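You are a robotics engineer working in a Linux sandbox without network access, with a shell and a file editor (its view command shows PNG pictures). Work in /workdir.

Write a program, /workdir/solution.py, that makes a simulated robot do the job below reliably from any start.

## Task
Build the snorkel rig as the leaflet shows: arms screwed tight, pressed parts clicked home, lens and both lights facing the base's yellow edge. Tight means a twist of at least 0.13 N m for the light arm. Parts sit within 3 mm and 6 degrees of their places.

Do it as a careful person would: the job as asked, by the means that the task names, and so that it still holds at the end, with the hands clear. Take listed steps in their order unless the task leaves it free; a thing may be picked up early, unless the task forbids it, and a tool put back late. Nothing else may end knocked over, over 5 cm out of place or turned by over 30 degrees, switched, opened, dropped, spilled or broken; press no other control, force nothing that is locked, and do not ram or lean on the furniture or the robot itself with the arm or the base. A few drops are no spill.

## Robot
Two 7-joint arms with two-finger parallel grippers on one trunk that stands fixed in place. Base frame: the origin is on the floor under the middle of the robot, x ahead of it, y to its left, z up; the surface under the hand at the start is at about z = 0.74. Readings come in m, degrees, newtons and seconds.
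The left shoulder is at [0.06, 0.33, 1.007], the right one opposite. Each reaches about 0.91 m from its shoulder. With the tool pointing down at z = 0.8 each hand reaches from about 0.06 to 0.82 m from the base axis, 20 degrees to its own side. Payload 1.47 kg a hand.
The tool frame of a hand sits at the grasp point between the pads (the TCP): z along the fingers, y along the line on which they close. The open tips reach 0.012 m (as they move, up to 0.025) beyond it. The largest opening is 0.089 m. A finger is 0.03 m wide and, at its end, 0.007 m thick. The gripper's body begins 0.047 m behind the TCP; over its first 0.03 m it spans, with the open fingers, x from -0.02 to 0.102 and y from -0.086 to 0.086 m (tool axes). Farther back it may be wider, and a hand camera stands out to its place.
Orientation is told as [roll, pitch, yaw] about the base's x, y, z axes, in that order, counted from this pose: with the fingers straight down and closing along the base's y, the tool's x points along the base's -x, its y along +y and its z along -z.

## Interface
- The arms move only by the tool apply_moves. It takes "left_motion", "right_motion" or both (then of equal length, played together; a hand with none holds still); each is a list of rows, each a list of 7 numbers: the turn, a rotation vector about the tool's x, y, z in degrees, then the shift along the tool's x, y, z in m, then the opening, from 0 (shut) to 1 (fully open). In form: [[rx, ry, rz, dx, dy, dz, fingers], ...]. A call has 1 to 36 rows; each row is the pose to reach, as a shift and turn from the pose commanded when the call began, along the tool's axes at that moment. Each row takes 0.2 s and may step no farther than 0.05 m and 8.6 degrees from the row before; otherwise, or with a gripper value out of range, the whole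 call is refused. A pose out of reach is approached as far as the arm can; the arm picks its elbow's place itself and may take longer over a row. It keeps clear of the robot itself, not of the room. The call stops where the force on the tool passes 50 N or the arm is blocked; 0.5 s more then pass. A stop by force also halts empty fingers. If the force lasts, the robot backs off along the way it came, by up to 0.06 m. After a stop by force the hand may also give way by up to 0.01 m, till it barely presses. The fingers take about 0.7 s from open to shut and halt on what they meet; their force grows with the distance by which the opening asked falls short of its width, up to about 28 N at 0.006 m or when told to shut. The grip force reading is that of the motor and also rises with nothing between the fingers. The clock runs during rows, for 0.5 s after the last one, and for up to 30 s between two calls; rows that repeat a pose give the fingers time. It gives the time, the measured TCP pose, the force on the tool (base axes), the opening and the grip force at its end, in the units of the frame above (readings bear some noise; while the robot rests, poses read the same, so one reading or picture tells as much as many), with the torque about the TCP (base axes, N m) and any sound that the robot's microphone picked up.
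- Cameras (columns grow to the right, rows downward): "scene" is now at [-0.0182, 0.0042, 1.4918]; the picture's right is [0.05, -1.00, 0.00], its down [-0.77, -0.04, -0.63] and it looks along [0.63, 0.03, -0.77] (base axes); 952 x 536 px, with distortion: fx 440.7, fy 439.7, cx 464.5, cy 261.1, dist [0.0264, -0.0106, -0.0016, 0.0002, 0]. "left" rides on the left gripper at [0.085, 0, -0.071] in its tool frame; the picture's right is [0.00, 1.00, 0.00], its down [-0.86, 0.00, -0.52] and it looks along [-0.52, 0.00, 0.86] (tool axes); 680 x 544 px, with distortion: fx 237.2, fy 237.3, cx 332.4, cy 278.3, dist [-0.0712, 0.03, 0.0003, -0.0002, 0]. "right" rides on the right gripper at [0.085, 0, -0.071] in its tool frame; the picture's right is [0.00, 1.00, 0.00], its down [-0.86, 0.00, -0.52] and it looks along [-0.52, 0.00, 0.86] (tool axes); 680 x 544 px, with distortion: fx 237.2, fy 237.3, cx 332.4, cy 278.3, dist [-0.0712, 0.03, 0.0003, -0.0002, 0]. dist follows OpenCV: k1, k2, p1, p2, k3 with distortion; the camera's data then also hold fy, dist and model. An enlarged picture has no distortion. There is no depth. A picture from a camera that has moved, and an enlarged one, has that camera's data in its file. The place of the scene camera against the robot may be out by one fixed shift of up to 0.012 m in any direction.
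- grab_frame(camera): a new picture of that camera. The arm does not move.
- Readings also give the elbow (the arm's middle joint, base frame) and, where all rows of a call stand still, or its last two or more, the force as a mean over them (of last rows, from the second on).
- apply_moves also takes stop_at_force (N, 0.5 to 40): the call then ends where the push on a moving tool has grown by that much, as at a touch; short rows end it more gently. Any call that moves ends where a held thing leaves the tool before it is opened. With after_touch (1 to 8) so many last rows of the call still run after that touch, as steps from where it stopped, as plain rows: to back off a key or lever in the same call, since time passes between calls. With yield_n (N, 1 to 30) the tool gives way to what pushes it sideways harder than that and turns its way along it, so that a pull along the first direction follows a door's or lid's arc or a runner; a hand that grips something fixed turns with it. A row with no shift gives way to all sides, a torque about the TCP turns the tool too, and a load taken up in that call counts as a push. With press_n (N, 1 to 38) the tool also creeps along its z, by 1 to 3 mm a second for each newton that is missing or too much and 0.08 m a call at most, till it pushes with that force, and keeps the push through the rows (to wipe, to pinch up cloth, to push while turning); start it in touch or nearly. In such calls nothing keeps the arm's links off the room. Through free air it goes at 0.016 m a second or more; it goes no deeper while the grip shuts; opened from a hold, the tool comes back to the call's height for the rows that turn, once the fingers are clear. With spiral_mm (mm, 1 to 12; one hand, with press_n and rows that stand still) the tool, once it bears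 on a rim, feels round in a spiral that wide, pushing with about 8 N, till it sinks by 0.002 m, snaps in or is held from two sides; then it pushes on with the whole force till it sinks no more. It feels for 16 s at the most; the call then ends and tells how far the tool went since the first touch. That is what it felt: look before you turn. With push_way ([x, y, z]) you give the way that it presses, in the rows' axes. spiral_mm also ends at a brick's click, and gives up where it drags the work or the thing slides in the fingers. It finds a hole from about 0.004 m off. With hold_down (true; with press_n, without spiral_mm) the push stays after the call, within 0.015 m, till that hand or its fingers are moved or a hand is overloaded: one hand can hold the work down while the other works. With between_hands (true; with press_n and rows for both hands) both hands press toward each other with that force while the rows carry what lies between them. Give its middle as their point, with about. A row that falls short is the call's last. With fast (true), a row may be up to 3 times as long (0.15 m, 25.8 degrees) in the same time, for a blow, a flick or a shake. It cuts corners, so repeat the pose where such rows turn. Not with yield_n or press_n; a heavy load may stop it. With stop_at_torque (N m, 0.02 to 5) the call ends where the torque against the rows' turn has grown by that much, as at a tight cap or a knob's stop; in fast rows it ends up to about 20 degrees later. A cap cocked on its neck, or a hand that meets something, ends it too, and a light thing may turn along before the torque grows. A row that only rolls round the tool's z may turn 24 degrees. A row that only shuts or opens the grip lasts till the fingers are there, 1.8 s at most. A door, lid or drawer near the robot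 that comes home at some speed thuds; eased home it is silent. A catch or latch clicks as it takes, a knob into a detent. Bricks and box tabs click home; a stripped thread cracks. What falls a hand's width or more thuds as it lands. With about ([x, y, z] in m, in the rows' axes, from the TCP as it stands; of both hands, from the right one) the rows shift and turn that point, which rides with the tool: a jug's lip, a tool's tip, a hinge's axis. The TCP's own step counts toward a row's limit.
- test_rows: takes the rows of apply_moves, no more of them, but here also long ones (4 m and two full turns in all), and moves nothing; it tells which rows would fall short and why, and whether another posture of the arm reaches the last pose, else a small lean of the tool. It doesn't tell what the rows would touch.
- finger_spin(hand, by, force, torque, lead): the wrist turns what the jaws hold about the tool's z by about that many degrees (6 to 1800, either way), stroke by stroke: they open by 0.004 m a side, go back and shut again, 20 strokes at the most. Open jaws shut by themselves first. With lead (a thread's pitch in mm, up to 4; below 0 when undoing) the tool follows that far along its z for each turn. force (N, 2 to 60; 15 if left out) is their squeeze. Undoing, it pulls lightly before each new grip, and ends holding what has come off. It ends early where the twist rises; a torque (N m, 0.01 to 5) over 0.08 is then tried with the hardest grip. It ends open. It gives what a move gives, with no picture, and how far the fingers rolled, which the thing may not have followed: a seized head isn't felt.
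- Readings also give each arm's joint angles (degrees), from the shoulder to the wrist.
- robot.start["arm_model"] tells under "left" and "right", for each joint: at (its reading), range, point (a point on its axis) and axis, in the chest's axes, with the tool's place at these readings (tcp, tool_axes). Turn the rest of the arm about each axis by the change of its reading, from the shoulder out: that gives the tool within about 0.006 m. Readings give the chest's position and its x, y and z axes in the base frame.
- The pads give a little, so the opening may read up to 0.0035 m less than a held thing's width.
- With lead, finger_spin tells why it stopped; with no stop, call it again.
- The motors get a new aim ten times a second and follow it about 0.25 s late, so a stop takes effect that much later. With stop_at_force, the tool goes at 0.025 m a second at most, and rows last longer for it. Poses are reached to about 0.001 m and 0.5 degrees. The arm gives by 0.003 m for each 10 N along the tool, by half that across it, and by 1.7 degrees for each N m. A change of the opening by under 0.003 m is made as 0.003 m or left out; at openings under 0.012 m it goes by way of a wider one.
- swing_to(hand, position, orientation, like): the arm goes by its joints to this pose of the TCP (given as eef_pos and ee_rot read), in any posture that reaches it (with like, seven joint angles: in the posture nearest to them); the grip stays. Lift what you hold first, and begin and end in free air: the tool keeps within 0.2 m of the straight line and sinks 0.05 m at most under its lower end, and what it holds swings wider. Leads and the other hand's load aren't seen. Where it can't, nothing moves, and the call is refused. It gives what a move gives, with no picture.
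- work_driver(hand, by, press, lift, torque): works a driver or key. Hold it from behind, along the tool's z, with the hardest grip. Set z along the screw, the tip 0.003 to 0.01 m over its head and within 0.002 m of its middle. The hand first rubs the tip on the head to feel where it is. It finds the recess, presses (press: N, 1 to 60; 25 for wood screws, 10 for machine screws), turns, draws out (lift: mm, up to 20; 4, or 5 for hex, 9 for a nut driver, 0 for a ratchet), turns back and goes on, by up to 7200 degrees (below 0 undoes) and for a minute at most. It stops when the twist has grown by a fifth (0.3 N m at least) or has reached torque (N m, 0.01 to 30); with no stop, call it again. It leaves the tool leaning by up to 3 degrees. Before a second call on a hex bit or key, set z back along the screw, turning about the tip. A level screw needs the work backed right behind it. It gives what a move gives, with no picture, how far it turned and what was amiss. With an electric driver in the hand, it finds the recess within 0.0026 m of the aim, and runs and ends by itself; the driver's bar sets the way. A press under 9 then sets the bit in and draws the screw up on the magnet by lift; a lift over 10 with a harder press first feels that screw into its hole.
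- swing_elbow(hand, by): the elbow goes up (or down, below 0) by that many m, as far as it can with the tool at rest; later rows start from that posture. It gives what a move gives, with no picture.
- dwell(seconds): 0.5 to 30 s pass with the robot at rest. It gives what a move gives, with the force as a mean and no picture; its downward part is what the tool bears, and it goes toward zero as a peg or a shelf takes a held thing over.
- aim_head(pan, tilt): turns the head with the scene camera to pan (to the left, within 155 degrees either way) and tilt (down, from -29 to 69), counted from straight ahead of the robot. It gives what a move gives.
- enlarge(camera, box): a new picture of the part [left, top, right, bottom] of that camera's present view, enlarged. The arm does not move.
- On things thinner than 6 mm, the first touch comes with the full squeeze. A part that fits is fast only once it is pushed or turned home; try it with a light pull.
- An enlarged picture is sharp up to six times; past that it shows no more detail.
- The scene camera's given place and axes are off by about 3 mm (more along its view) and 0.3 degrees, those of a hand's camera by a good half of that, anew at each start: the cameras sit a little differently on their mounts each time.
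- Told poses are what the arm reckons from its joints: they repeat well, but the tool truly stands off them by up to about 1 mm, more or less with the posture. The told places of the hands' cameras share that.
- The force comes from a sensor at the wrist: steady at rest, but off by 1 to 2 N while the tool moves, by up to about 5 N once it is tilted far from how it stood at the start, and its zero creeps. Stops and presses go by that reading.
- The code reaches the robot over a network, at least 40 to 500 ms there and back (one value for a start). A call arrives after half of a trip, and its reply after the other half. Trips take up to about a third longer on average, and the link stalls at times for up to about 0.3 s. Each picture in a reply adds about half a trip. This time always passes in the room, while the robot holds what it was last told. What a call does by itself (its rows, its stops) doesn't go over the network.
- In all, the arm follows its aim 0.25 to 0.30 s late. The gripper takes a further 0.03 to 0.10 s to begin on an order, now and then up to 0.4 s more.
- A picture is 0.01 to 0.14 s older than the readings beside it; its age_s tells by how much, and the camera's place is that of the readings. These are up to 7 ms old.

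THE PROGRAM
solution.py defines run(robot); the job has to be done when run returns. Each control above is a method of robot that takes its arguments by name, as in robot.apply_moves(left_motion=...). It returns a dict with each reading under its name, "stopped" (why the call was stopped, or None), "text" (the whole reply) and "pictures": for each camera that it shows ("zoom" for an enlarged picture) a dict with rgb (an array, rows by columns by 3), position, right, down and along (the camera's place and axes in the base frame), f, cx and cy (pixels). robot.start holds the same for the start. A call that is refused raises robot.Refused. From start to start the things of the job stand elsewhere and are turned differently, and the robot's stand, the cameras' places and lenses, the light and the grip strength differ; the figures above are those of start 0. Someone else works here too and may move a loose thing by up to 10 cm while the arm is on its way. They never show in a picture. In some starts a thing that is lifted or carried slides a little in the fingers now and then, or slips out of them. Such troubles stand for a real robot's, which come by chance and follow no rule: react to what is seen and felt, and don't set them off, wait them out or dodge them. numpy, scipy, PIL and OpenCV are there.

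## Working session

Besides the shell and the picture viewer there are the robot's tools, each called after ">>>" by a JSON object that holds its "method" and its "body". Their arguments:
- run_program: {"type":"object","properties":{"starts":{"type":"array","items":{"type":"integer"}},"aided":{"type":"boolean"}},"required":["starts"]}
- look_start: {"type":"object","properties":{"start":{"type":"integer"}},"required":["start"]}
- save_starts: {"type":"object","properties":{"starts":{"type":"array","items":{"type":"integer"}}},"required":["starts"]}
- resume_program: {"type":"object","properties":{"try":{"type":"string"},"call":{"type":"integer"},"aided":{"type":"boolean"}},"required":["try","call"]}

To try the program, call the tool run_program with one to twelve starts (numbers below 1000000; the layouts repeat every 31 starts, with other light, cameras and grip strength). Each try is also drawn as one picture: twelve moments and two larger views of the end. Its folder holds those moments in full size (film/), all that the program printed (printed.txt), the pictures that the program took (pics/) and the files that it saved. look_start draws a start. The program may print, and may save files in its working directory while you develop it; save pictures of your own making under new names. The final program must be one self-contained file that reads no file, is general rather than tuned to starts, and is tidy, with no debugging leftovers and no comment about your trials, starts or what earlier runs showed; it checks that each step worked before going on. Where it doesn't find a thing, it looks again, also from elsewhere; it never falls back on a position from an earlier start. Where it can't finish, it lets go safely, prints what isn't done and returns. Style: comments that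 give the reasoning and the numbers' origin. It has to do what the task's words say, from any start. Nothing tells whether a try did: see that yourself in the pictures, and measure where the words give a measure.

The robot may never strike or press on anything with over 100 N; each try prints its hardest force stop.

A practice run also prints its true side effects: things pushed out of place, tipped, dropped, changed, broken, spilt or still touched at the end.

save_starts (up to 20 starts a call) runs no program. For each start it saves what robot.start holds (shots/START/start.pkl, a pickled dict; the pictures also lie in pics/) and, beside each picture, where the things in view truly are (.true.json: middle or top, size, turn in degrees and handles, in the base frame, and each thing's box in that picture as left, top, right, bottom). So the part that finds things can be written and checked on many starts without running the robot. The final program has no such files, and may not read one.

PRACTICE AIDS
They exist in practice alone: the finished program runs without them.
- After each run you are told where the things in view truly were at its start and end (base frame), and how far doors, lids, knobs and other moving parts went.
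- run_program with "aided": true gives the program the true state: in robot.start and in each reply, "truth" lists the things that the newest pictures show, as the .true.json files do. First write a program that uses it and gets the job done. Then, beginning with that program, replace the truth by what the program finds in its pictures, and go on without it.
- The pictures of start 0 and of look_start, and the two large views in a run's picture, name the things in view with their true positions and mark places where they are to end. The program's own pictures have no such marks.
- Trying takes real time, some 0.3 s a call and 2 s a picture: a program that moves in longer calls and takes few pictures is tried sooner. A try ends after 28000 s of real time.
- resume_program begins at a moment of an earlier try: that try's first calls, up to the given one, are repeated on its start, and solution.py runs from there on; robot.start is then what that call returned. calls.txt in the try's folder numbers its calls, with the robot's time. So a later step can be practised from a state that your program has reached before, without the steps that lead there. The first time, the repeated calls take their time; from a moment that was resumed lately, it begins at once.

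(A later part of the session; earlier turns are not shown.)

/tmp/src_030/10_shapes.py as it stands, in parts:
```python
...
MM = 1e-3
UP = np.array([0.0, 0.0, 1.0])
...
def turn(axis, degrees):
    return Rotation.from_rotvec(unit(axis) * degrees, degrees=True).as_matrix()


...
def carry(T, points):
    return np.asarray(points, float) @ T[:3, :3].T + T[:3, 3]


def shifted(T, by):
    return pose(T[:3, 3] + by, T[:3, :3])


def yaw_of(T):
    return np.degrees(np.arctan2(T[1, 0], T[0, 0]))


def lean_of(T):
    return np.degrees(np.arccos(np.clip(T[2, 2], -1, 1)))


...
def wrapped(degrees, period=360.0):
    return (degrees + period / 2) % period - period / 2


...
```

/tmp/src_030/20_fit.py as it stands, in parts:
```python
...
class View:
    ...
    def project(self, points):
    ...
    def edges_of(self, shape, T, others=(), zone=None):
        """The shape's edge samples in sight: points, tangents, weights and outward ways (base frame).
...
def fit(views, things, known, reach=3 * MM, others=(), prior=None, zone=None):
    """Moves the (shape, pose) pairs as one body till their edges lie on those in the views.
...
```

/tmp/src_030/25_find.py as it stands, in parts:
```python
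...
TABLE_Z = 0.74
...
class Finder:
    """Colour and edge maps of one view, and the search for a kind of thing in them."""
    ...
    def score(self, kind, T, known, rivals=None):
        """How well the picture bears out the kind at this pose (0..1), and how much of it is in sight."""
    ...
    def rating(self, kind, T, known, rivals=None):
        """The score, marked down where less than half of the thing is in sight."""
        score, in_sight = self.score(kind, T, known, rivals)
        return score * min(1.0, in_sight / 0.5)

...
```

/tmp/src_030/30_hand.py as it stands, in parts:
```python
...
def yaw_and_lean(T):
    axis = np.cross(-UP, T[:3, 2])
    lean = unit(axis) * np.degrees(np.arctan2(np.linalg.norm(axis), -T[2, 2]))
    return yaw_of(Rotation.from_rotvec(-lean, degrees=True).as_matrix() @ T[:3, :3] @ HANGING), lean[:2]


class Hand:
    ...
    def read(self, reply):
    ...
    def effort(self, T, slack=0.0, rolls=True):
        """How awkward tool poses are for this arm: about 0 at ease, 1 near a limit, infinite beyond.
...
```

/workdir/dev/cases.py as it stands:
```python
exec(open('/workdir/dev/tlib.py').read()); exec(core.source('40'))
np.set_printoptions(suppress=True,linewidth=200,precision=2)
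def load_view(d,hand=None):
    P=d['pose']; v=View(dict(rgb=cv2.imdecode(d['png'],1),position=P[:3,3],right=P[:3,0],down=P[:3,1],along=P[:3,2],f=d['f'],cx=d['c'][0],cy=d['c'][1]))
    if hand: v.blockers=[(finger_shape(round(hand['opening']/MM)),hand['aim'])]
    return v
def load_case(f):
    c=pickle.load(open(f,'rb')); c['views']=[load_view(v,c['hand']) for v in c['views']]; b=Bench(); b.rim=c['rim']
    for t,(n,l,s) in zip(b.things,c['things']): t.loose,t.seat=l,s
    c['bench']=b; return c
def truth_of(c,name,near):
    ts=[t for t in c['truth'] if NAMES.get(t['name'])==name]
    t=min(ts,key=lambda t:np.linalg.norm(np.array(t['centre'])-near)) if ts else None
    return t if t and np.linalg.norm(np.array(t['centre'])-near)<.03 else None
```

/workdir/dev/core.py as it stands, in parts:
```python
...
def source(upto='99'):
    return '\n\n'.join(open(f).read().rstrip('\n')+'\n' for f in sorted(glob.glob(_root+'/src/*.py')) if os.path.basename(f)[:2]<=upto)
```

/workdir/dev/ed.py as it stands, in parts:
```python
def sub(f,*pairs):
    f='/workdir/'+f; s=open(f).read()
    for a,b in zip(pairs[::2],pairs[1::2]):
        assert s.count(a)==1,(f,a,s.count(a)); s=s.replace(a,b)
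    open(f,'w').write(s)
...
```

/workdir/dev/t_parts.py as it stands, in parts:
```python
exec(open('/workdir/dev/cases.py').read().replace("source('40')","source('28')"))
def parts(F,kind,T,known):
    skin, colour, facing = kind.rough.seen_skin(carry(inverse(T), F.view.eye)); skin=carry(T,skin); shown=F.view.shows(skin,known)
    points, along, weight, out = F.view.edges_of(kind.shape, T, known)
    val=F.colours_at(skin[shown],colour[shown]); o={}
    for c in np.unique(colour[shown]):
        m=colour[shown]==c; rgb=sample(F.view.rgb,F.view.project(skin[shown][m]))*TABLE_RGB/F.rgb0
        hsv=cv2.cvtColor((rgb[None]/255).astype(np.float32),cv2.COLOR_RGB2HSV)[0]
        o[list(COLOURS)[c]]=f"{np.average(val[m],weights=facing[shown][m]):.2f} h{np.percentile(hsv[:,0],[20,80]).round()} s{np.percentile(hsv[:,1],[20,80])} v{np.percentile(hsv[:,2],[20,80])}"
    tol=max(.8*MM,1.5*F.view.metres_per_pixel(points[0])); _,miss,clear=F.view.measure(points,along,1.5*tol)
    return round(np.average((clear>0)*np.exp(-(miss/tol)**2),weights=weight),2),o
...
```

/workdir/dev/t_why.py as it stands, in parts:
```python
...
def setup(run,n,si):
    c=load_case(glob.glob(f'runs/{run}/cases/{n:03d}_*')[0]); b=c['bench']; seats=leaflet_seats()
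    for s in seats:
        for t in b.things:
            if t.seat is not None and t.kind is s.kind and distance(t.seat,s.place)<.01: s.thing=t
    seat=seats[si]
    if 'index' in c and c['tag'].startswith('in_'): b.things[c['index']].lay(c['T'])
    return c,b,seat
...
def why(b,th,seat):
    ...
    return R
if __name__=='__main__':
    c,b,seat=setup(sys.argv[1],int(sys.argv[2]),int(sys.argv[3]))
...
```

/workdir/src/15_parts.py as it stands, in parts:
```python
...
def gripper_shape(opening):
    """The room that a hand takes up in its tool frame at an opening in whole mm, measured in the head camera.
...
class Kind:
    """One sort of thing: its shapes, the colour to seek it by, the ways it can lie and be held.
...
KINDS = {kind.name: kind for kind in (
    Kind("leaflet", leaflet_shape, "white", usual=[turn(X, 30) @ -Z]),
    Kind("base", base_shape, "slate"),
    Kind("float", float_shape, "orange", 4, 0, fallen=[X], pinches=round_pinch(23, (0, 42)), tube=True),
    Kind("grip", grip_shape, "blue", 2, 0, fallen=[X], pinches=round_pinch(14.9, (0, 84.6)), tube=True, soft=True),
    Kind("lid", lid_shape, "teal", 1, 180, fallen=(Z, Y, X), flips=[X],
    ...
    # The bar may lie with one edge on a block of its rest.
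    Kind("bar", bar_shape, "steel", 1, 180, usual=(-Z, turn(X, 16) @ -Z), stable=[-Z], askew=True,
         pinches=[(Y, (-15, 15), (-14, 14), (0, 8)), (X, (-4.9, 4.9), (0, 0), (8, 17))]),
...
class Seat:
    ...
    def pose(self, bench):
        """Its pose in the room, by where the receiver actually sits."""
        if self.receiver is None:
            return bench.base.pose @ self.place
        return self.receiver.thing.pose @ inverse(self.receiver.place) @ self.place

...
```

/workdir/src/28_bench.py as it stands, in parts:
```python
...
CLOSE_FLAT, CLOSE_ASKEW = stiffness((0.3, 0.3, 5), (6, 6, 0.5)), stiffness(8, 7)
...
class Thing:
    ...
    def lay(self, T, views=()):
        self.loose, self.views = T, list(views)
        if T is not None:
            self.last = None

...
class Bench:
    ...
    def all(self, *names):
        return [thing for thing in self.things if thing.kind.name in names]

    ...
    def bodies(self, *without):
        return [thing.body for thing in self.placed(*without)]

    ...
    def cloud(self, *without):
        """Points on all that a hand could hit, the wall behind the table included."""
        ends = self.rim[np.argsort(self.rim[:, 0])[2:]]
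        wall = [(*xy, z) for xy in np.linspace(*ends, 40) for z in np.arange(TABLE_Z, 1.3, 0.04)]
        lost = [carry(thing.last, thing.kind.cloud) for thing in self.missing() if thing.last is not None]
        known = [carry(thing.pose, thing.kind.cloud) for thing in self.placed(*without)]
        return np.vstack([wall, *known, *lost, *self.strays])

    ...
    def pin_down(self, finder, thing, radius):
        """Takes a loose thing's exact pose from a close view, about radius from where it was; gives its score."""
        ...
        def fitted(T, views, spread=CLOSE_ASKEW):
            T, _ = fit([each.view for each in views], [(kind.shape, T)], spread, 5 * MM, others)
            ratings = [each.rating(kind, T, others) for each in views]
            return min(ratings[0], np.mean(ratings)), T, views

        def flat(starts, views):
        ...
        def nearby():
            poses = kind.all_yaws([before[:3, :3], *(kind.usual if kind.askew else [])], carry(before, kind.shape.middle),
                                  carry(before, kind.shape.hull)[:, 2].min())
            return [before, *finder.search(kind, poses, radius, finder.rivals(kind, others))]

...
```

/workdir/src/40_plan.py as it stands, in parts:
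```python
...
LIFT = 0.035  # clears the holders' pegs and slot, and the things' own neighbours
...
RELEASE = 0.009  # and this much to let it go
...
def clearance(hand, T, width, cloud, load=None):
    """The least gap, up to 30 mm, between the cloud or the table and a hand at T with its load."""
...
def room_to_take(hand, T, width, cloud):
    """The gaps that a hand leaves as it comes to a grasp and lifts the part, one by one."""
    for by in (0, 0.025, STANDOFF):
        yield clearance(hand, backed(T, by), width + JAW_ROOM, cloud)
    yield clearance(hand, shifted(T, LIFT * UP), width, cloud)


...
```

View /workdir/pics/m.png

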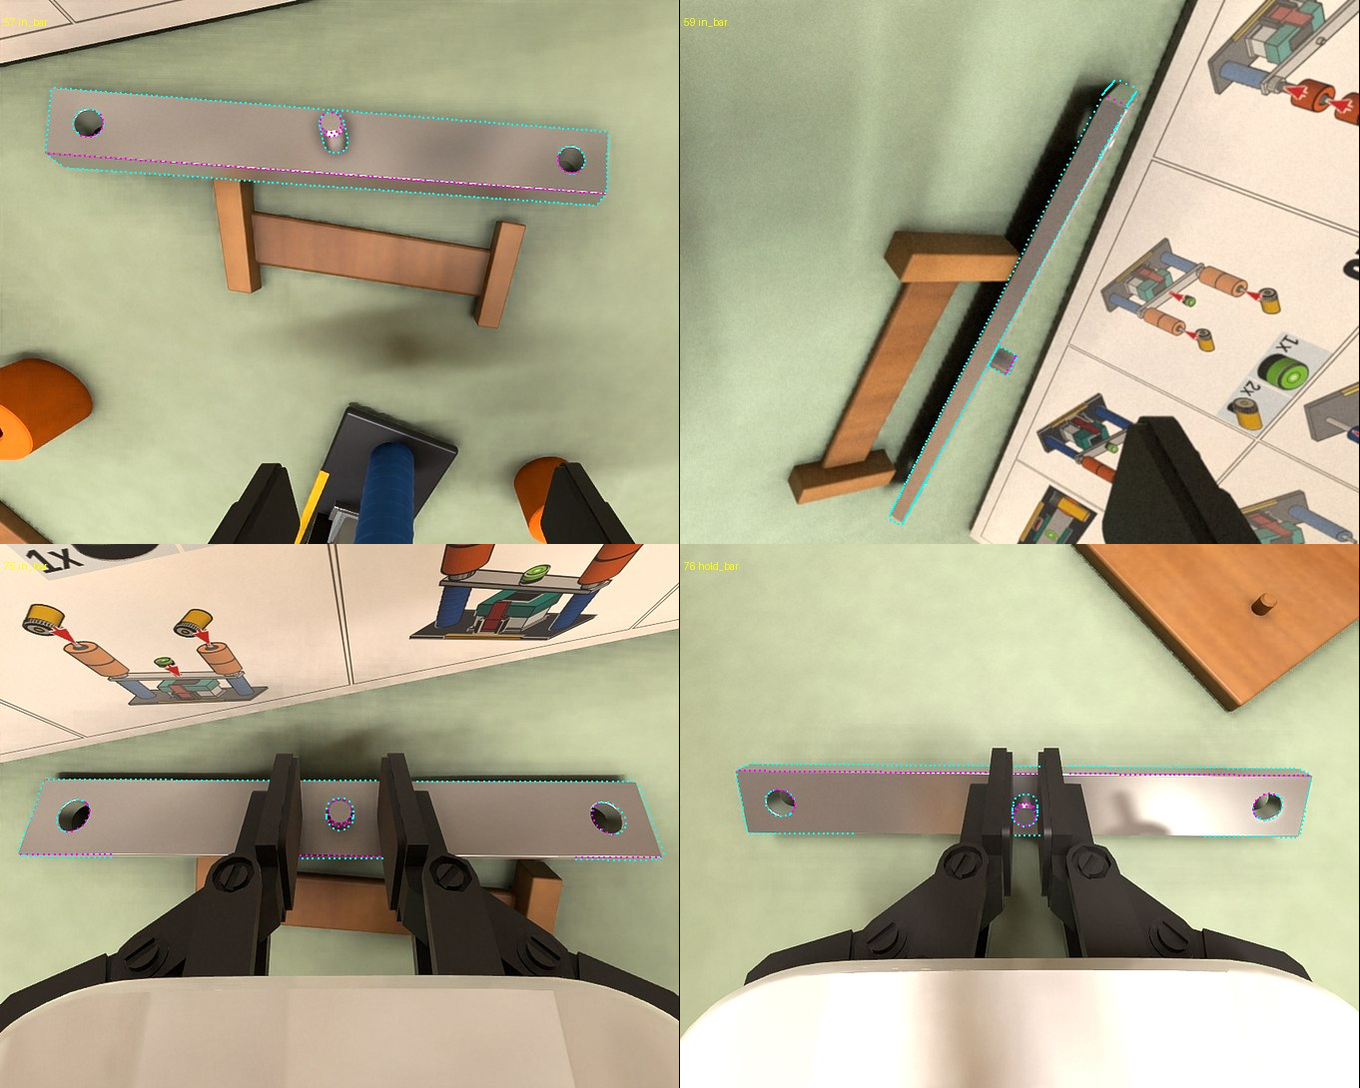

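```bash
cd /workdir; cat > /tmp/t24.py <<'E'
exec(open('/workdir/dev/t_why.py').read().replace("if __name__=='__main__':","if 0:"))
c,b,seat=setup('030_start24',58,7)
th=b.things[c['index']]
R=why(b,th,seat)
k=th.kind
for T,w,f,rank in k.grasps:
    P=th.pose@T; y,l=yaw_and_lean(P)
    if np.linalg.norm(l)<45 and l[1]<0 and abs(wrapped(y-180))<60:
        low=carry(P,gripper_shape(round(w*1e3+18)).hull)[:,2].min()-.74
        own=clearance(hands[1],P,w+RELEASE,carry(th.pose,k.cloud))
        if own>-.002: print(round(w*1e3),round(f*1e3,1),round(y),l.round(),'eff',hands[1].effort(P).round(1),hands[1].effort(shifted(P,LIFT*UP)).round(1),'low',round(low*1e3,1),'own',round(own*1e3,1),'cloud',(np.array(list(room_to_take(hands[1],P,w,b.cloud(th))))*1e3).round(1))
E
python3 /tmp/t24.py 2>&1 | cut -c1-200 | head -50; grep -n "===== bar" -m1 -A110 runs/030_start29/log.txt | grep -v "   apply\|=====\|HEADING\|STUDY" | cut -d- -f2- | cut -c1-170 | head -52
```

```text
bar [776.7 -45.  747.8] 0.1s NONE
 finite by reach [32 86]
   0 10 3 168 [ -5. -26.] 2.4 [13. 30. 30. 30.] 5.1
   1 10 3 168 [ -5. -26.] 2.4 [13. 30. 30. 30.] 4.5
   1 10 3 -12 [ -5. -26.] 2.4 [ 9.9  5.2  5.2 20.4] 5.3
   0 10 3 168 [ -5. -26.] 2.4 [13. 30. 30. 30.] 5.1
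   1 10 3 -12 [ -5. -26.] 2.4 [ 9.9  5.2  5.2 20.4] 5.3
   1 10 3 168 [ -5. -26.] 2.4 [13. 30. 30. 30.] 4.5
   0 10 3 168 [ -5. -26.] 2.1 [10.4 30.  30.  30. ] 4.9
   1 10 3 -12 [ -5. -26.] 2.1 [10.4  5.2  5.2 20.4] 5.1
   1 10 3 168 [ -5. -26.] 2.1 [10.4 30.  30.  30. ] 4.3
   0 10 3 168 [ -5. -26.] 2.1 [10.4 30.  30.  30. ] 4.9
   1 10 3 168 [ -5. -26.] 2.1 [10.4 30.  30.  30. ] 4.3
   1 10 3 -12 [ -5. -26.] 2.1 [10.4  5.2  5.2 20.4] 5.1
10 2.8 168 [-1. -6.] eff inf inf low 14.5 own -1.9 cloud [ 4.8 17.4 30.  20.2]
10 3.0 168 [-1. -6.] eff inf inf low 11.5 own -1.9 cloud [ 4.1 16.6 30.  18. ]
10 3.0 168 [-1. -6.] eff inf inf low 8.5 own -1.9 cloud [ 1.1 14.8 30.  16.1]
10 3.0 168 [-1. -6.] eff inf inf low 4.0 own -1.9 cloud [-0.3 11.2 30.  13.9]
10 2.8 168 [-1. -6.] eff inf inf low 15.6 own 3.3 cloud [-1.1 10.1 29.5 13.4]
10 3.0 168 [-1. -6.] eff inf inf low 12.6 own 2.9 cloud [-1.1  8.7 28.1 13.1]
10 3.0 168 [-1. -6.] eff inf inf low 9.6 own 0.4 cloud [-2.8  8.2 26.9 10.9]
10 3.0 168 [-1. -6.] eff inf inf low 5.1 own -0.6 cloud [-3.4  8.2 23.9  7. ]
10 2.8 168 [ -3. -16.] eff inf inf low 14.3 own 3.0 cloud [14.3 30.  30.  30. ]
10 3.0 168 [ -3. -16.] eff inf inf low 11.4 own 2.7 cloud [11.4 30.  30.  30. ]
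10 3.0 168 [ -3. -16.] eff inf inf low 8.5 own 0.4 cloud [ 8.5 30.  30.  30. ]
10 3.0 168 [ -3. -16.] eff inf inf low 4.2 own -0.0 cloud [ 4.2 28.  30.  27.9]
10 2.8 168 [ -5. -26.] eff 0.8 0.7 low 13.0 own 2.4 cloud [13. 30. 30. 30.]
10 3.0 168 [ -5. -26.] eff 0.8 0.8 low 10.4 own 2.1 cloud [10.4 30.  30.  30. ]
10 3.0 168 [ -5. -26.] eff 0.8 0.8 low 7.7 own 0.4 cloud [ 7.7 29.3 30.  30. ]
10 2.8 168 [ -7. -36.] eff 0.4 0.3 low 12.0 own 1.7 cloud [12.  29.1 30.  30. ]
10 3.0 168 [ -7. -36.] eff 0.4 0.4 low 9.6 own 1.2 cloud [ 9.6 28.  30.  30. ]
10 3.0 168 [ -7. -36.] eff 0.4 0.4 low 7.2 own 0.4 cloud [ 7.2 27.2 30.  30. ]
[414s c241] ROUTE bar  7.2s l8(3.2)d3w10 l10(3.3)d3w10 r0(2.2)d6w28 r0(1.5)d6w28
[430s c244] go l [548  14 854]y147l[0 0] 17s 
[430s c245] inspect bar l [584.2  -5.4 742.8]y94.0l4.2 d[ 3.9  2.8 -5.2]r[-3.1 21.8  0.2] 0.66 n1  #55
[430s c245] route bar  0.4s r10(2.4)d6w28 r10(1.8)d6w28
[448s c250] go r [591 -18 831]y-86l[9 5] 17s 
[448s c251] inspect bar r [582.3  -7.3 725.5]y-86.2l5.4 d[ -1.7  -2.  -17.4]r[ 0.7  1.4 -0.2] 0.69 n2  #56
[448s c251] ROUTE bar  0.1s NONE
[448s c251] TROUBLE no hand gets at the next part
[464s c257] SEEK far 1s bar:0.84 [582.6  -5.4 751.3]y94.0l4.0 moved26  #57
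[474s c259] go l [548  16 857]y147l[0 0] 11s 
[474s c260] inspect bar l [584.1  -3.2 749.7]y94.3l5.6 d[ 2.7  2.9 -1.6]r[-4.9  8.1  0.2] 0.62 n1  #58
[490s c264] go r [583  37 856]y-88l[0 0] 16s 
[490s c265] LOW inspect bar r [583.  -5. 741.]y94.7l8.0 d[-1.  -1.4 -8.7]r[-2.7  0.8  0.3] 0.6 n2  #59
[490s c265] route bar  0.4s r15(2.6)d6w28 r20(2.7)d6w28
[504s c268] go r [593 -26 829]y-87l[14  7] 14s 
[504s c269] inspect bar r [581.6  -6.6 726.4]y-86.2l5.1 d[ -1.4  -2.5 -14.6]r[ 6.5 -0.2 -0.8] 0.65 n3  #60
[504s c269] ROUTE bar  0.1s NONE
[504s c269] TROUBLE no hand gets at the next part
[520s c275] SEEK far 1s bar:0.83 [582.6  -5.3 751.3]y94.0l4.0 moved25  #61
[531s c277] go l [548  16 857]y147l[0 0] 11s 
[531s c278] inspect bar l [584.   -1.9 743.1]y93.6l3.6 d[ 2.5  3.8 -8.2]r[-2.4  7.2 -0.4] 0.66 n1  #62
[547s c282] go r [583  38 849]y-88l[0 0] 16s 
[547s c283] inspect bar r [581.9  -6.3 723.8]y93.5l7.7 d[ -1.5  -4.2 -19.4]r[-1.1  3.9 -0.2] 0.67 n2  #63
[547s c283] ROUTE bar  0.1s NONE
[547s c283] TROUBLE no hand gets at the next part
[562s c289] SEEK far 1s bar:0.83 [582.6  -5.3 751.3]y94.0l4.0 moved27  #64
[574s c291] go l [548  16 857]y147l[0 0] 12s 
[574s c292] inspect bar l [582.8  -6.8 735.1]y93.3l9.2 d[  1.9  -1.9 -16.2]r[ 3.4 11.5 -0.1] 0.67 n1  #65
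[590s c295] go r [563  27 841]y-58l[0 0] 16s 
[590s c296] inspect bar r [585.2   5.7 747.1]y93.8l20.4 d[-1.7 12.8 11.6]r[ -2.7 -28.   -1. ] 0.64 n2  #66
[590s c296] ROUTE bar  6.9s l10(3.3)d3w10 l10(3.3)d3w10 r0(2.2)d6w28 r0(1.5)d6w28
[614s c300] go l [557   2 836]y-176l[  1 -10] 25s 
[614s c301] LOW inspect bar l [586.7   6.  744.5]y-86.6l29.0 d[ 0.3  0.4 -3.1]r[-0.7 -8.7 -0.4] 0.62 n3  #67
[614s c301] ROUTE bar  8.6s l9(3.4)d3w10 l20(3.6)d3w10 r0(2.2)d6w28 r0(1.5)d6w28
[632s c303] go l [558   5 833]y-177l[ 0 -9] 18s 
[632s c304] LOW inspect bar l [586.3   7.7 745.4]y-86.4l28.3 d[-0.2  1.7  0.9]r[0.3 0.7 0.1] 0.6 n3  #68
[648s c308] TROUBLE the hand met something over the bar
[661s c313] go l [549  28 851]y148l[0 0] 10s 
[661s c314] inspect bar l [581.6  -8.  733.1]y-85.6l15.3 d[  1.4 -15.  -11.6]r[-5.2 43.1 -0.2] 0.78 n1  #69
[678s c318] go r [562  26 839]y-58l[0 0] 17s 
[678s c319] inspect bar r [586.1  -4.2 744.6]y-85.9l22.1 d[-0.8  3.4 11.2]r[  3.4 -37.    1. ] 0.73 n2  #70
[678s c319] ROUTE bar  6.8s r3(3.2)d3w10 r20(3.7)d3w10 r0(2.2)d6w28 r0(1.5)d6w28
[702s c322] go r [568  -3 836]y-176l[-2 -2] 24s 
[702s c323] LOW inspect bar r [585.7  -4.1 743.5]y-86.0l21.3 d[-0.3 -0.2 -1. ]r[ 1.5  0.9 -0.1] 0.5 n3  #71
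[718s c327] TROUBLE the hand met something over the bar
[732s c333] go r [550 -25 849]y-148l[0 0] 10s 
[732s c334] inspect bar r [585.1 -11.  738.6]y-85.6l8.8 d[ 3.8 -6.6 -4.5]r[-1.8 30.   0.5] 0.82 n1  #72
[747s c337] go l [564 -44 844]y57l[0 0] 15s 
[747s c338] inspect bar l [587.5  -4.1 745.6]y-85.4l19.4 d[-1.6  6.6  6.6]r[  1.8 -28.1   0.1] 0.78 n2  #73
[747s c338] ROUTE bar  7.1s l1(4.2)d3w10 l20(3.6)d3w10 r0(2.2)d6w28 r0(1.5)d6w28
[765s c341] go l [574  -5 838]y5l[0 1] 18s 
[765s c342] inspect bar l [587.2  -4.6 749. ]y94.6l37.4 d[-2.6 -0.7  2.2]r[  1.2 -18.    0.1] 0.83 n3  #74
```

```bash
cd /workdir; python3 dev/ov.py 030_start29 55,56,70,74 2; sed -n 1,191p src/25_find.py | grep -n "def rating" -A22; grep -h "inspect bar" runs/02[89]*/log.txt | grep "t[1-9][0-9]*/" | awk '{print $(NF-1)}' | sed 's/.*t//' | cut -d/ -f1 | sort -n | uniq -c | tr '\n' ' '
```

```text
180:    def rating(self, kind, T, known, rivals=None):
181-        """The score, marked down where less than half of the thing is in sight."""
182-        score, in_sight = self.score(kind, T, known, rivals)
183-        return score * min(1.0, in_sight / 0.5)
184-
185-    def search(self, kind, poses, radius, rivals):
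186-        """The three best poses near these that differ by 20 degrees or more."""
187-        picks = []
188-        for _, T in sorted(self.sweep(kind, poses, radius, rivals), key=first, reverse=True):
189-            if len(picks) < 3 and all(angle_between(T, other) > 20 for other in picks):
190-                picks.append(T)
191-        return picks
      3 2       6 5 
```

View /workdir/pics/m.png

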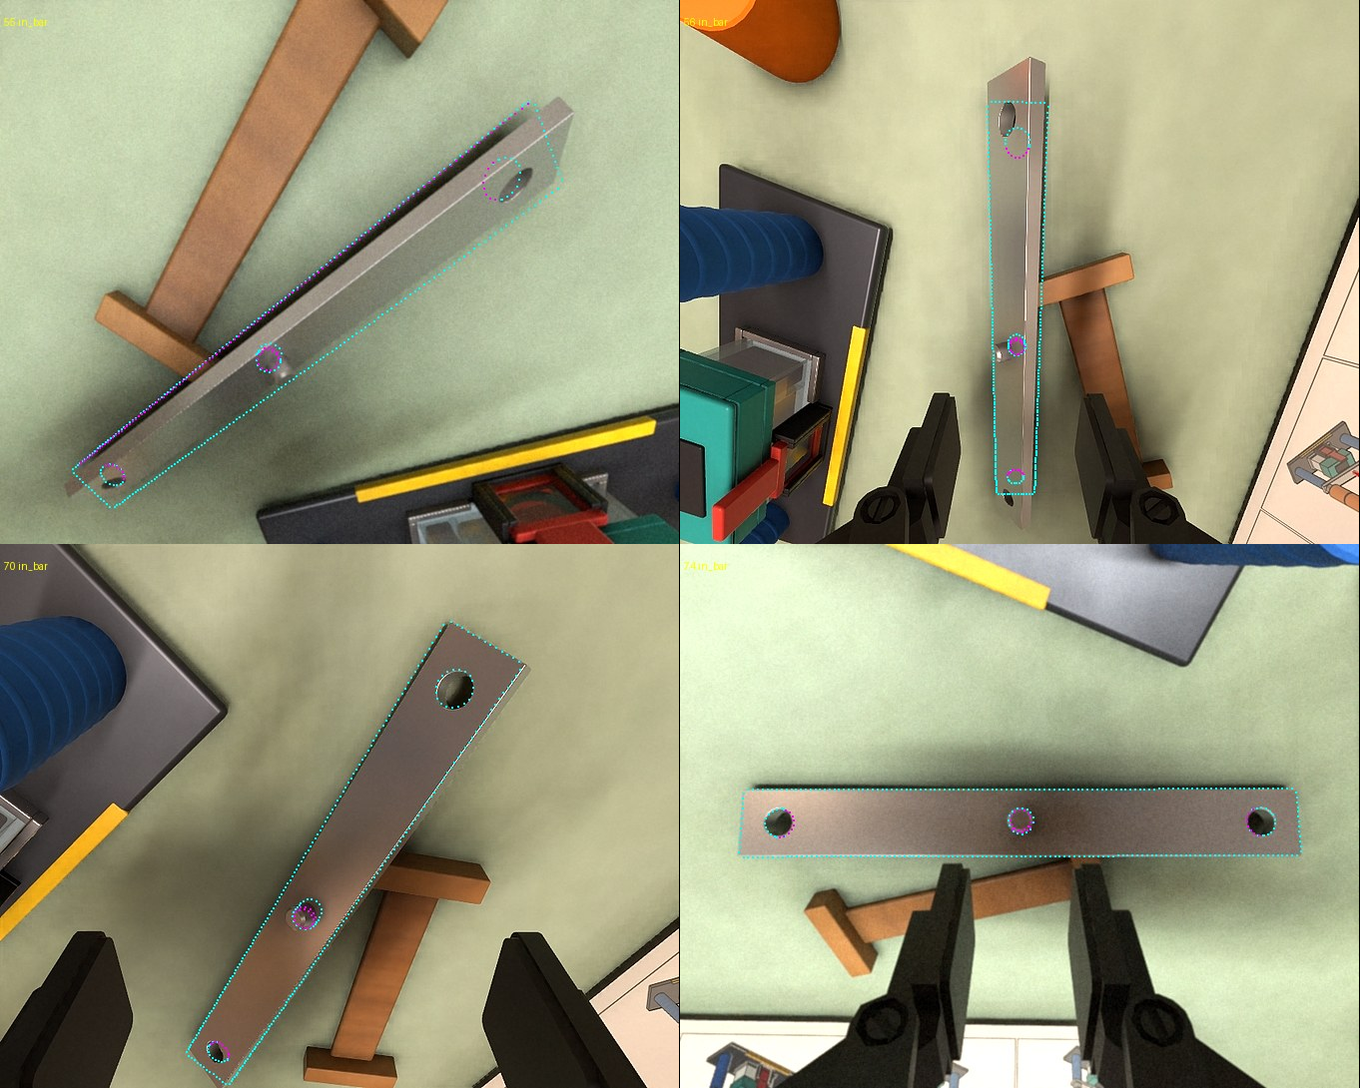

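```bash
cd /workdir; cat dev/t_pin.py; cat /tmp/syn_a.txt /tmp/syn_b.txt; sed -n 100,179p src/25_find.py
```

```text
exec(open('/workdir/dev/cases.py').read().replace("source('40')","source('28')"))
for run_ in sys.argv[1:]:
    prev=None
    for f_ in sorted(glob.glob(f'runs/{run_}/cases/*_in_*.pkl')):
        c=load_case(f_); b=c['bench']; t=b.things[c['index']]; v=c['views'][0]; n=int(f_.split('/')[-1][:3])
        second=prev and prev[0]==c['index'] and prev[1]==n-1
        t.lay(prev[2] if second else c['before'],prev[3] if second else [])
        t0=time.time(); r=b.pin_down(Finder(v,c['hand']['rgb'],t.middle,1.2*MM),t,.008 if second else .025); prev=(c['index'],n,t.pose,t.views)
        tr=truth_of(c,t.kind.name,t.middle); h=carry(t.pose,t.kind.shape.hull); m=(h.min(0)+h.max(0))/2 if t.kind.name=='light' else t.middle
        d=offset_from(t.pose,t.kind.nearest_alike(c['T'],t.pose),t.middle)
        if r<.7 or np.linalg.norm(d[3:])>1e-3 or np.linalg.norm(d[:3])>.03 or time.time()-t0>4:
            print(f_[5:],f'{time.time()-t0:.1f}s r{r:.2f} n{len(t.views)} vs old',(d[3:]*1e3).round(1),np.degrees(d[:3]).round(),'err',tr and (((m-tr['centre'])*1e3).round(1),tr['tilt'],round(lean_of(t.pose))),flush=True)
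0 31s light light
1 25s arm light light
60 19s arm arm light light
61 26s
        _, labels = cv2.connectedComponents(cv2.morphologyEx(odd, cv2.MORPH_OPEN, np.ones((5, 5))))
        grid = level_grid(*zip(rim.min(0), rim.max(0)), 6 * MM).reshape(-1, 3)

        def label(points):
            u, v = np.clip(self.place(points).round().astype(int), 0, self.size - 1).T
            return labels[v, u]
        feet = label(grid)
        columns = {n: np.vstack([grid[feet == n] + z * UP for z in np.arange(0, 0.09, 6 * MM)]) for n in set(feet) - {0}}
        return sorted((points[label(points) == n] for n, points in columns.items()), key=len, reverse=True)

    def seeds(self, kind, rivals, rim):
        """Places on the table round which the kind's colour gathers, the likeliest first."""
        colour = self.maps[COLOUR_INDEX[kind.colour]] * self.table_top(rim) * cv2.erode(np.uint8(~rivals), np.ones((5, 5)))
        density = cv2.GaussianBlur(colour, (0, 0), min(0.3 * kind.shape.radius, 0.04) / self.pixel)
        v, u = np.nonzero((density == cv2.dilate(density, np.ones((15, 15)))) & (density > 0.04))
        uv = (np.c_[u, v][np.argsort(-density[v, u])] + 0.5) / self.scale - 0.5
        places = []
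        for place in self.view.on_level(uv, TABLE_Z + kind.shape.middle[2]) if len(uv) else []:
            if all(np.linalg.norm(place - other) > 0.02 for other in places):
                places.append(place)
        return places

    def sweep(self, kind, poses, radius, rivals):
        """Slides each pose over the table by up to radius; gives (score, pose) of each one's best place."""
        maps = np.where(rivals, np.minimum(self.maps, RIVALLED), self.maps)
        step = max(1.5 * self.pixel, radius / 16)
        shifts = level_grid(*[(-step * (radius // step), radius + 1e-6)] * 2, step, 0).reshape(-1, 3)
        shifts = shifts[np.linalg.norm(shifts, axis=1) <= radius]
        results = []
        for T in poses:
            eye = carry(inverse(T), self.view.eye)
            edge, along, weight, _ = kind.rough.seen_edges(eye)
            skin, colour, facing = kind.rough.seen_skin(eye)
            points = carry(T, np.vstack([skin, edge]))
            uv = self.place(points)
            tangent = self.place(carry(T, edge + along * MM)) - uv[len(skin):]
            way = np.round(np.arctan2(tangent[:, 0], -tangent[:, 1]) * EDGE_WAYS / np.pi).astype(int) % EDGE_WAYS
            layer = np.r_[colour, len(COLOURS) + way]
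            weight = weight * np.linalg.norm(tangent, axis=1)
            share = np.r_[0.45 * facing / facing.sum(), 0.55 * weight / weight.sum()]
            # Over so short a slide each sample's place in the picture moves as good as linearly.
            moves = [(self.place(points + way * 0.01) - uv) / 0.01 for way in (X, Y)]
            u, v = (np.clip(uv[:, i] + shifts[:, :1] * moves[0][:, i] + shifts[:, 1:2] * moves[1][:, i] + 0.5,
                            0, self.size[i] - 1).astype(int) for i in (0, 1))
            score = maps[layer, v, u] @ share
            results.append((score.max(), shifted(T, shifts[score.argmax()])))
        return results

    def colours_at(self, points, colours, rivals=None):
        u, v = np.clip(self.place(points).round().astype(int), 0, self.size - 1).T
        return np.minimum(self.maps[colours, v, u], 1 if rivals is None else np.where(rivals[v, u], RIVALLED, 1))

    def score(self, kind, T, known, rivals=None):
        """How well the picture bears out the kind at this pose (0..1), and how much of it is in sight."""
        skin, colour, facing = kind.rough.seen_skin(carry(inverse(T), self.view.eye))
        skin = carry(T, skin)
        shown = self.view.shows(skin, known)
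        points, along, weight, out = self.view.edges_of(kind.shape, T, known)
        if not shown.any() or len(points) < 6:
            return 0.0, 0.0
        in_sight, skin, colour, facing = facing[shown].sum() / facing.sum(), skin[shown], colour[shown], facing[shown]
        # A lamp's glare speaks neither for nor against a face's colour. Nor does a dull grey on glossy black,
        # or on a white side, which the table's green lights up.
        side = skin[:, 2] < carry(T, kind.rough.hull)[:, 2].max() - 3 * MM
        greying = (colour == COLOUR_INDEX["black"]) | side & (colour == COLOUR_INDEX["white"])
        unsure = np.maximum(sample(self.glare, self.place(skin)), greying * sample(self.dull, self.place(skin)))
        right = np.maximum(self.colours_at(skin, colour, rivals), unsure / 2)
        # Each colour counts by the root of its area, since small marks tell a part's front from its back.
        # So does a red mark that shows where none should be.
        group = np.where(self.colours_at(skin, COLOUR_INDEX["red"]) > 0.9, COLOUR_INDEX["red"], colour)
        filled = np.average(right, weights=facing / np.sqrt(np.bincount(group, facing)[group]))
        tolerance = max(0.8 * MM, 1.5 * self.view.metres_per_pixel(points[0]))
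        _, miss, clear = self.view.measure(points, along, 1.5 * tolerance)
        met = np.average((clear > 0) * np.exp(-(miss / tolerance) ** 2), weights=weight)
        # A wrong guess inside a larger patch gives itself away by the colour that runs on past its outline.
        beyond = (points + 2.5 * self.pixel * out)[out.any(1)]
        free = self.view.shows(beyond + 0.2 * unit(beyond - self.view.eye), [(kind.shape, T), *known])
        spill = self.colours_at(beyond[free], COLOUR_INDEX[kind.colour]).sum() / max(len(beyond), 1)
        return np.sqrt(met * filled) * (1 - spill), in_sight
```

```bash
cd /workdir; ps aux | grep t_logic | head; cat /tmp/syn_a.txt /tmp/syn_b.txt; cat > /tmp/e5.py <<'E'
exec(open('/workdir/dev/ed.py').read())
sub('src/15_parts.py','''    Kind("bar", bar_shape, "steel", 1, 180, usual=(-Z, turn(X, 16) @ -Z), stable=[-Z], askew=True,''','''    Kind("bar", bar_shape, "steel", 1, 180, usual=[turn(X, a) @ -Z for a in (0, 20, 40)], stable=[-Z], askew=True,''')
sub('src/28_bench.py','''            return min(ratings[0], np.mean(ratings)), T, views
''','''            sunk = TABLE_Z - carry(T, kind.shape.hull)[:, 2].min()  # one view can suit a pose that is in the table
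            return min(ratings[0], np.mean(ratings)) - 15 * max(0.0, sunk - 4 * MM), T, views
''','''                                  carry(before, kind.shape.hull)[:, 2].min())
''','''                                  max(carry(before, kind.shape.hull)[:, 2].min(), TABLE_Z))
''')
E
python3 /tmp/e5.py; cat > dev/t_pin1.py <<'E'
# single inspections from the logged 'before' pose: t_pin1.py RUN N N+ ...   (N+ goes on from the previous one)
exec(open('/workdir/dev/cases.py').read().replace("source('40')","source('28')"))
prev=None
for a in sys.argv[2:]:
    c=load_case(glob.glob(f'runs/{sys.argv[1]}/cases/{int(a.strip("+")):03d}_*')[0]); b=c['bench']; t=b.things[c['index']]; v=c['views'][0]
    t.lay(*(prev if a[-1]=='+' else (c['before'],[])))
    t0=time.time(); r=b.pin_down(Finder(v,c['hand']['rgb'],t.middle,1.2*MM),t,.025); prev=(t.pose,t.views)
    print(a,t.kind.name,f'{time.time()-t0:.1f}s r{r:.2f} n{len(t.views)}',(t.middle*1e3).round(1),f'y{yaw_of(t.pose):.0f} l{lean_of(t.pose):.0f}',flush=True)
E
export OMP_NUM_THREADS=1 OPENBLAS_NUM_THREADS=1; python3 dev/t_pin1.py 030_start29 55 56+ 58 59+ 60+ 62 63+ 65 66+ 69 70+ 72 73+
```

```text
agent    13123  0.0  0.0   4320  2676 ?        S    07:06   0:00 grep t_logic
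0 31s light light
1 25s arm light light
2 40s arm light light
60 19s arm arm light light
61 26s
62 52s bar float light
55 bar 10.5s r0.77 n1 [581.4  -5.6 756.7] y94 l47
56+ bar 11.2s r0.96 n1 [723.7 -23.8 772.3] y93 l48
58 bar 6.2s r0.70 n1 [583.3  -2.8 759.6] y94 l38
59+ bar 18.9s r0.72 n2 [579.6  -6.7 750.8] y94 l44
60+ bar 23.3s r0.61 n3 [579.5  -5.7 754.7] y94 l46
62 bar 6.5s r0.71 n1 [583.8  -3.7 758.9] y94 l38
63+ bar 18.7s r0.60 n2 [582.8  -5.5 753.3] y94 l27
65 bar 6.8s r0.76 n1 [581.3  -5.  757. ] y94 l48
66+ bar 11.4s r0.77 n2 [580.7  -5.2 754. ] y93 l46
69 bar 11.0s r0.84 n1 [580.7  -5.1 756.4] y-86 l41
70+ bar 12.6s r0.80 n2 [580.7  -4.6 756.8] y-86 l41
72 bar 6.5s r0.81 n1 [586.4 -11.  746.9] y-86 l9
73+ bar 8.4s r0.80 n2 [582.3  -5.6 756.6] y-86 l38
```

```bash
cd /workdir; cat >> dev/t_pin1.py <<'E'
    from PIL import Image,ImageDraw
    im=Image.fromarray((v.rgb*1.4).clip(0,255).astype('uint8')); d=ImageDraw.Draw(im); p,_,_,o=v.edges_of(t.kind.shape,t.pose,b.bodies(t))
    for u,w in v.project(p): d.rectangle([u,w,u+1,w+1],fill=(0,255,255))
    im.save('pics/m.png')
E
export OMP_NUM_THREADS=1 OPENBLAS_NUM_THREADS=1; python3 dev/t_pin1.py 030_start29 55 56+
```

```text
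55 bar 10.2s r0.77 n1 [581.4  -5.6 756.7] y94 l47
56+ bar 9.5s r0.96 n1 [723.7 -23.8 772.3] y93 l48
```

View /workdir/pics/m.png

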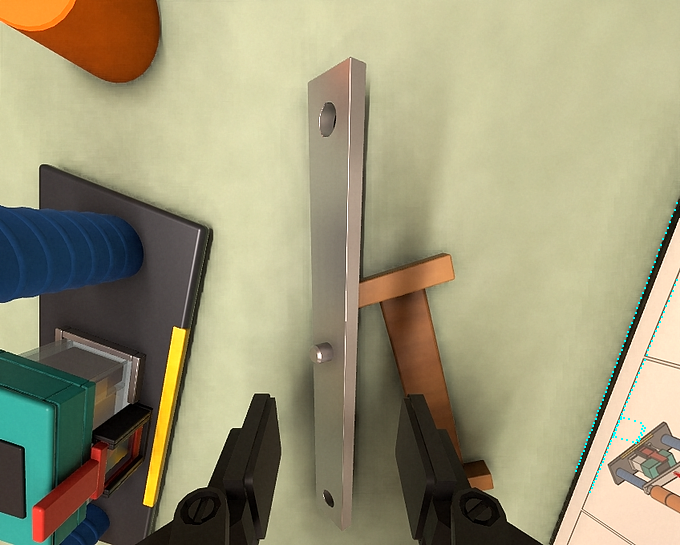

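```bash
cd /workdir; sed -n 1,96p src/25_find.py; sed -n 1,22p src/15_parts.py
```

```text
# ----------------------------------------------------------------------------------------------
# Finding things in a picture
# ----------------------------------------------------------------------------------------------

TABLE_Z = 0.74
EDGE_WAYS = 8
RIVALLED = 0.35  # the most that a pixel counts for one thing where a known other would look the same


def soft_range(values, low, high, softness):
    return np.clip(np.minimum(values - low, high - values) / softness + 1, 0, 1)


def level_grid(x, y, step, z=TABLE_Z):
    return np.stack(np.meshgrid(np.arange(*x, step), np.arange(*y, step), [z], indexing="ij"), -1)[:, :, 0]


def table_colour(view):
    """The table's colour in this camera, from the brighter half of what lies in front of the robot."""
    points = level_grid((0.33, 0.75), (-0.45, 0.45), 0.01).reshape(-1, 3)
    rgb = sample(view.rgb, view.project(points[view.shows(points)])).astype(float)
    rgb = rgb[(rgb[:, 1] > 0.93 * rgb[:, 0]) & (rgb[:, 1] > 1.08 * rgb[:, 2]) & (rgb[:, 1] < 1.2 * rgb[:, 0])]
    return np.median(rgb[rgb[:, 1] >= np.median(rgb[:, 1])], axis=0)


class Finder:
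    """Colour and edge maps of one view, and the search for a kind of thing in them."""

    def __init__(self, view, table_rgb, centre, grain=2 * MM):
        """The maps are as coarse as grain at the centre; the edge fit then uses every pixel."""
        self.view = view
        self.scale = min(1.0, view.metres_per_pixel(centre) / grain)
        self.pixel = view.metres_per_pixel(centre) / self.scale
        rgb = cv2.resize(view.rgb, None, fx=self.scale, fy=self.scale, interpolation=cv2.INTER_AREA)
        rgb = cv2.GaussianBlur(rgb * (TABLE_RGB / table_rgb).astype(np.float32), (0, 0), 0.6)
        self.size = np.array(rgb.shape[1::-1])
        self.glare = soft_range((rgb * table_rgb / TABLE_RGB).min(2), 235, 255, 30).astype(np.float32)

        # The lamps differ in tint and light some places more, so the table's own look is followed from place to place.
        log = np.log(rgb + 6) - np.log(TABLE_RGB + 6).astype(np.float32)
        tint, drift = log - log[..., 1:2], np.zeros(3, np.float32)
        lit = soft_range(log[..., 1], -1.3, 0.45, 0.15)
        for tolerance in (0.09, 0.06, 0.05):
            weight = (lit * np.exp(-(np.linalg.norm(tint - drift, axis=2) / tolerance) ** 2))[..., None]
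            box = (2 * int(0.1 / self.pixel) + 1,) * 2
            usual = cv2.blur(log * weight, box) / (cv2.blur(weight, box)[..., None] + 0.08)
            drift = usual - usual[..., 1:2]
        self.table = lit * soft_range(np.linalg.norm(tint - drift, axis=2), 0, 0.045, 0.03)

        evened = rgb * np.exp(-drift - np.maximum(usual[..., 1:2], 0)) / 255
        hue, saturation, value = cv2.split(cv2.cvtColor(np.clip(evened, 0, 1), cv2.COLOR_RGB2HSV))
        maps = [soft_range(wrapped(hue - h), -spread, spread, 6) * soft_range(saturation, *s, 0.1)
                * soft_range(value, *v, 0.08) * (1 - self.table) for h, spread, s, v in COLOURS.values()]
        self.dull = soft_range(saturation, 0, 0.25, 0.1) * soft_range(value, 0.12, 0.45, 0.08)
        dx, dy = (cv2.Sobel(np.log(rgb + 20), cv2.CV_32F, *way) / 4 for way in ((1, 0), (0, 1)))
        strength = np.sqrt((dx * dx + dy * dy).sum(2)) + 1e-6
        clear = np.clip((strength - 0.06) / 0.15, 0, 1)
        for angle in np.arange(EDGE_WAYS) * np.pi / EDGE_WAYS:
            square = np.linalg.norm(dx * np.cos(angle) + dy * np.sin(angle), axis=2) / strength
            maps.append(cv2.GaussianBlur(clear * square ** 6, (0, 0), 0.8) * 1.2)
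        self.maps = np.array(maps, np.float32)

    def place(self, points):
        return (self.view.project(points) + 0.5) * self.scale - 0.5

    def bare(self, points):
        """Which of these points of the table are seen as such."""
        return (sample(self.table, self.place(points)) > 0.5) & self.view.inside(self.view.project(points))

    def outline(self, things):
        """The pixels that these (shape, pose) pairs cover."""
        mask = np.zeros(self.size[::-1], np.uint8)
        for shape, T in things:
            points = carry(T, shape.rims[:, :3])
            ahead = self.view.depth(points) > 0.02
            uv = np.clip(self.place(points), -3000, 3000).round().astype(np.int32)
            for n in np.unique(shape.rims[ahead, 14]):
                cv2.fillConvexPoly(mask, cv2.convexHull(uv[ahead & (shape.rims[:, 14] == n)]), 1)
        return mask > 0

    def rivals(self, kind, known):
        """The pixels of known things that could be taken for this kind."""
        index, grey = COLOUR_INDEX[kind.colour], COLOURS[kind.colour][1] == 180
        alike = [(shape, T) for shape, T in known if index in shape.colours or shape.top > 0.2
                 or grey and COLOUR_INDEX["wood"] not in shape.colours]
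        return self.outline([*alike, *self.view.blockers])

    def table_top(self, rim):
        """The pixels of the table top, short of its rim by some 8 mm."""
        mask = np.zeros(self.size[::-1], np.uint8)
        border = np.vstack([np.linspace(a, b, 40) for a, b in zip(rim, np.roll(rim, 1, 0))])
        border = np.clip(self.place(np.c_[border, np.full(len(border), TABLE_Z)]), -3000, 3000)
        cv2.fillConvexPoly(mask, cv2.convexHull(border.astype(np.int32)), 1)
        return cv2.erode(mask, np.ones((9, 9))) > 0

    def strays(self, known, rim):
# ----------------------------------------------------------------------------------------------
# The parts of the kit
#
# Sizes are in mm, measured on the kit with the hand cameras. Each part's frame stands on its
# bottom with z up, x along the base and -y toward the yellow edge, as the leaflet has it.
# ----------------------------------------------------------------------------------------------

# Hue and its tolerance (degrees), then the ranges of saturation and value, measured on the kit
# with each camera's colours scaled so that the green table reads TABLE_RGB. The greys have no hue:
# they are told from the table by their tint and from each other mostly by their outlines.
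TABLE_RGB = np.array([146.0, 160.0, 140.0])
COLOURS = {
    "orange": (24, 7, (0.80, 1.0), (0.15, 1.0)),
    "wood": (26, 7, (0.45, 0.76), (0.15, 0.8)),
    "red": (4, 11, (0.45, 1.0), (0.15, 1.0)),
    "yellow": (47, 7, (0.50, 1.0), (0.25, 1.0)),
    "green": (78, 18, (0.46, 1.0), (0.10, 1.0)),
    "teal": (173, 18, (0.38, 1.0), (0.10, 0.8)),
    "blue": (213, 12, (0.45, 1.0), (0.10, 1.0)),
    "purple": (280, 18, (0.27, 1.0), (0.10, 0.9)),
    "black": (0, 180, (0.0, 1.0), (0.0, 0.20)),
    "slate": (0, 180, (0.0, 0.25), (0.08, 0.40)),
```

```bash
cd /workdir; sed -n 22,28p src/15_parts.py; cat > /tmp/t56.py <<'E'
exec(open('/workdir/dev/cases.py').read().replace("source('40')","source('28')"))
src=open('/workdir/src/25_find.py').read()
import textwrap
body=src[src.index('    def score('):src.index('    def rating(')].replace("return np.sqrt(met * filled) * (1 - spill), in_sight","return np.round([np.sqrt(met * filled) * (1 - spill), met, filled, spill, in_sight],2)")
exec(textwrap.dedent(body).replace('def score','def parts'))
cs={n:load_case(glob.glob(f'runs/030_start29/cases/{n:03d}_*')[0]) for n in (55,56,59,60,63,66,69,70,73,74)}
k=KINDS['bar']; c=cs[74]; T=c['T']
T,_=fit([cs[n]['views'][0] for n in(55,56,69,70,73,74)],[(k.shape,T)],CLOSE_ASKEW,5*MM,[]); print(carry(T,k.shape.middle),lean_of(T))
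for n,c in cs.items():
    b=c['bench']; t=b.things[c['index']]; v=c['views'][0]; f=Finder(v,c['hand']['rgb'],t.middle,1.2*MM)
    P,_=fit([v],[(k.shape,T)],CLOSE_ASKEW,5*MM,b.bodies(t))
    print(n,parts(f,k,T,b.bodies(t)),parts(f,k,P,b.bodies(t)),round(lean_of(P)),'logged',parts(f,k,c['T'],b.bodies(t)),round(lean_of(c['T'])), 'leaflet',b.all('leaflet')[0].middle)
E
python3 /tmp/t56.py
```

```text
    "slate": (0, 180, (0.0, 0.25), (0.08, 0.40)),
    "steel": (0, 180, (0.0, 0.24), (0.2, 1.0)),
    "clear": (0, 180, (0.0, 0.16), (0.28, 0.65)),
    "white": (0, 180, (0.0, 0.17), (0.36, 1.0)),
}
COLOUR_INDEX = {name: i for i, name in enumerate(COLOURS)}

[ 0.58 -0.    0.76] 40.84464014140957
55 [0.58 0.51 0.73 0.05 1.  ] [0.77 0.84 0.83 0.07 1.  ] 47 logged [0.66 0.51 0.92 0.03 1.  ] 4 leaflet [ 0.87 -0.1   0.85]
56 [0.71 0.62 0.83 0.   1.  ] [0.84 0.89 0.79 0.   1.  ] 48 logged [0.69 0.62 0.88 0.07 1.  ] 5 leaflet [ 0.87 -0.1   0.85]
59 [0.63 0.46 0.92 0.03 1.  ] [0.91 0.9  0.94 0.01 1.  ] 47 logged [0.6  0.4  0.95 0.01 1.  ] 8 leaflet [ 0.87 -0.1   0.85]
60 [0.66 0.53 0.82 0.   1.  ] [0.65 0.7  0.64 0.03 1.  ] 46 logged [0.71 0.66 0.87 0.06 1.  ] 5 leaflet [ 0.87 -0.1   0.85]
63 [0.59 0.43 0.9  0.06 1.  ] [0.9  0.91 0.92 0.02 1.  ] 47 logged [0.67 0.56 0.88 0.05 1.  ] 8 leaflet [ 0.87 -0.1   0.85]
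66 [0.66 0.52 0.93 0.04 0.97] [0.88 0.91 0.93 0.04 0.98] 48 logged [0.69 0.64 0.85 0.07 1.  ] 20 leaflet [ 0.87 -0.1   0.85]
69 [0.82 0.86 0.94 0.08 1.  ] [0.83 0.89 0.95 0.09 1.  ] 41 logged [0.77 0.68 0.98 0.05 1.  ] 15 leaflet [ 0.87 -0.1   0.85]
70 [0.77 0.75 0.85 0.04 1.  ] [0.85 0.91 0.85 0.04 1.  ] 41 logged [0.73 0.7  0.87 0.06 1.  ] 22 leaflet [ 0.87 -0.1   0.85]
73 [0.75 0.66 1.   0.07 1.  ] [0.86 0.85 1.   0.07 1.  ] 37 logged [0.79 0.75 1.   0.08 1.  ] 19 leaflet [ 0.87 -0.1   0.85]
74 [0.87 0.82 0.94 0.01 1.  ] [0.92 0.89 0.98 0.01 1.  ] 44 logged [0.88 0.82 0.96 0.01 1.  ] 37 leaflet [ 0.87 -0.1   0.85]
```

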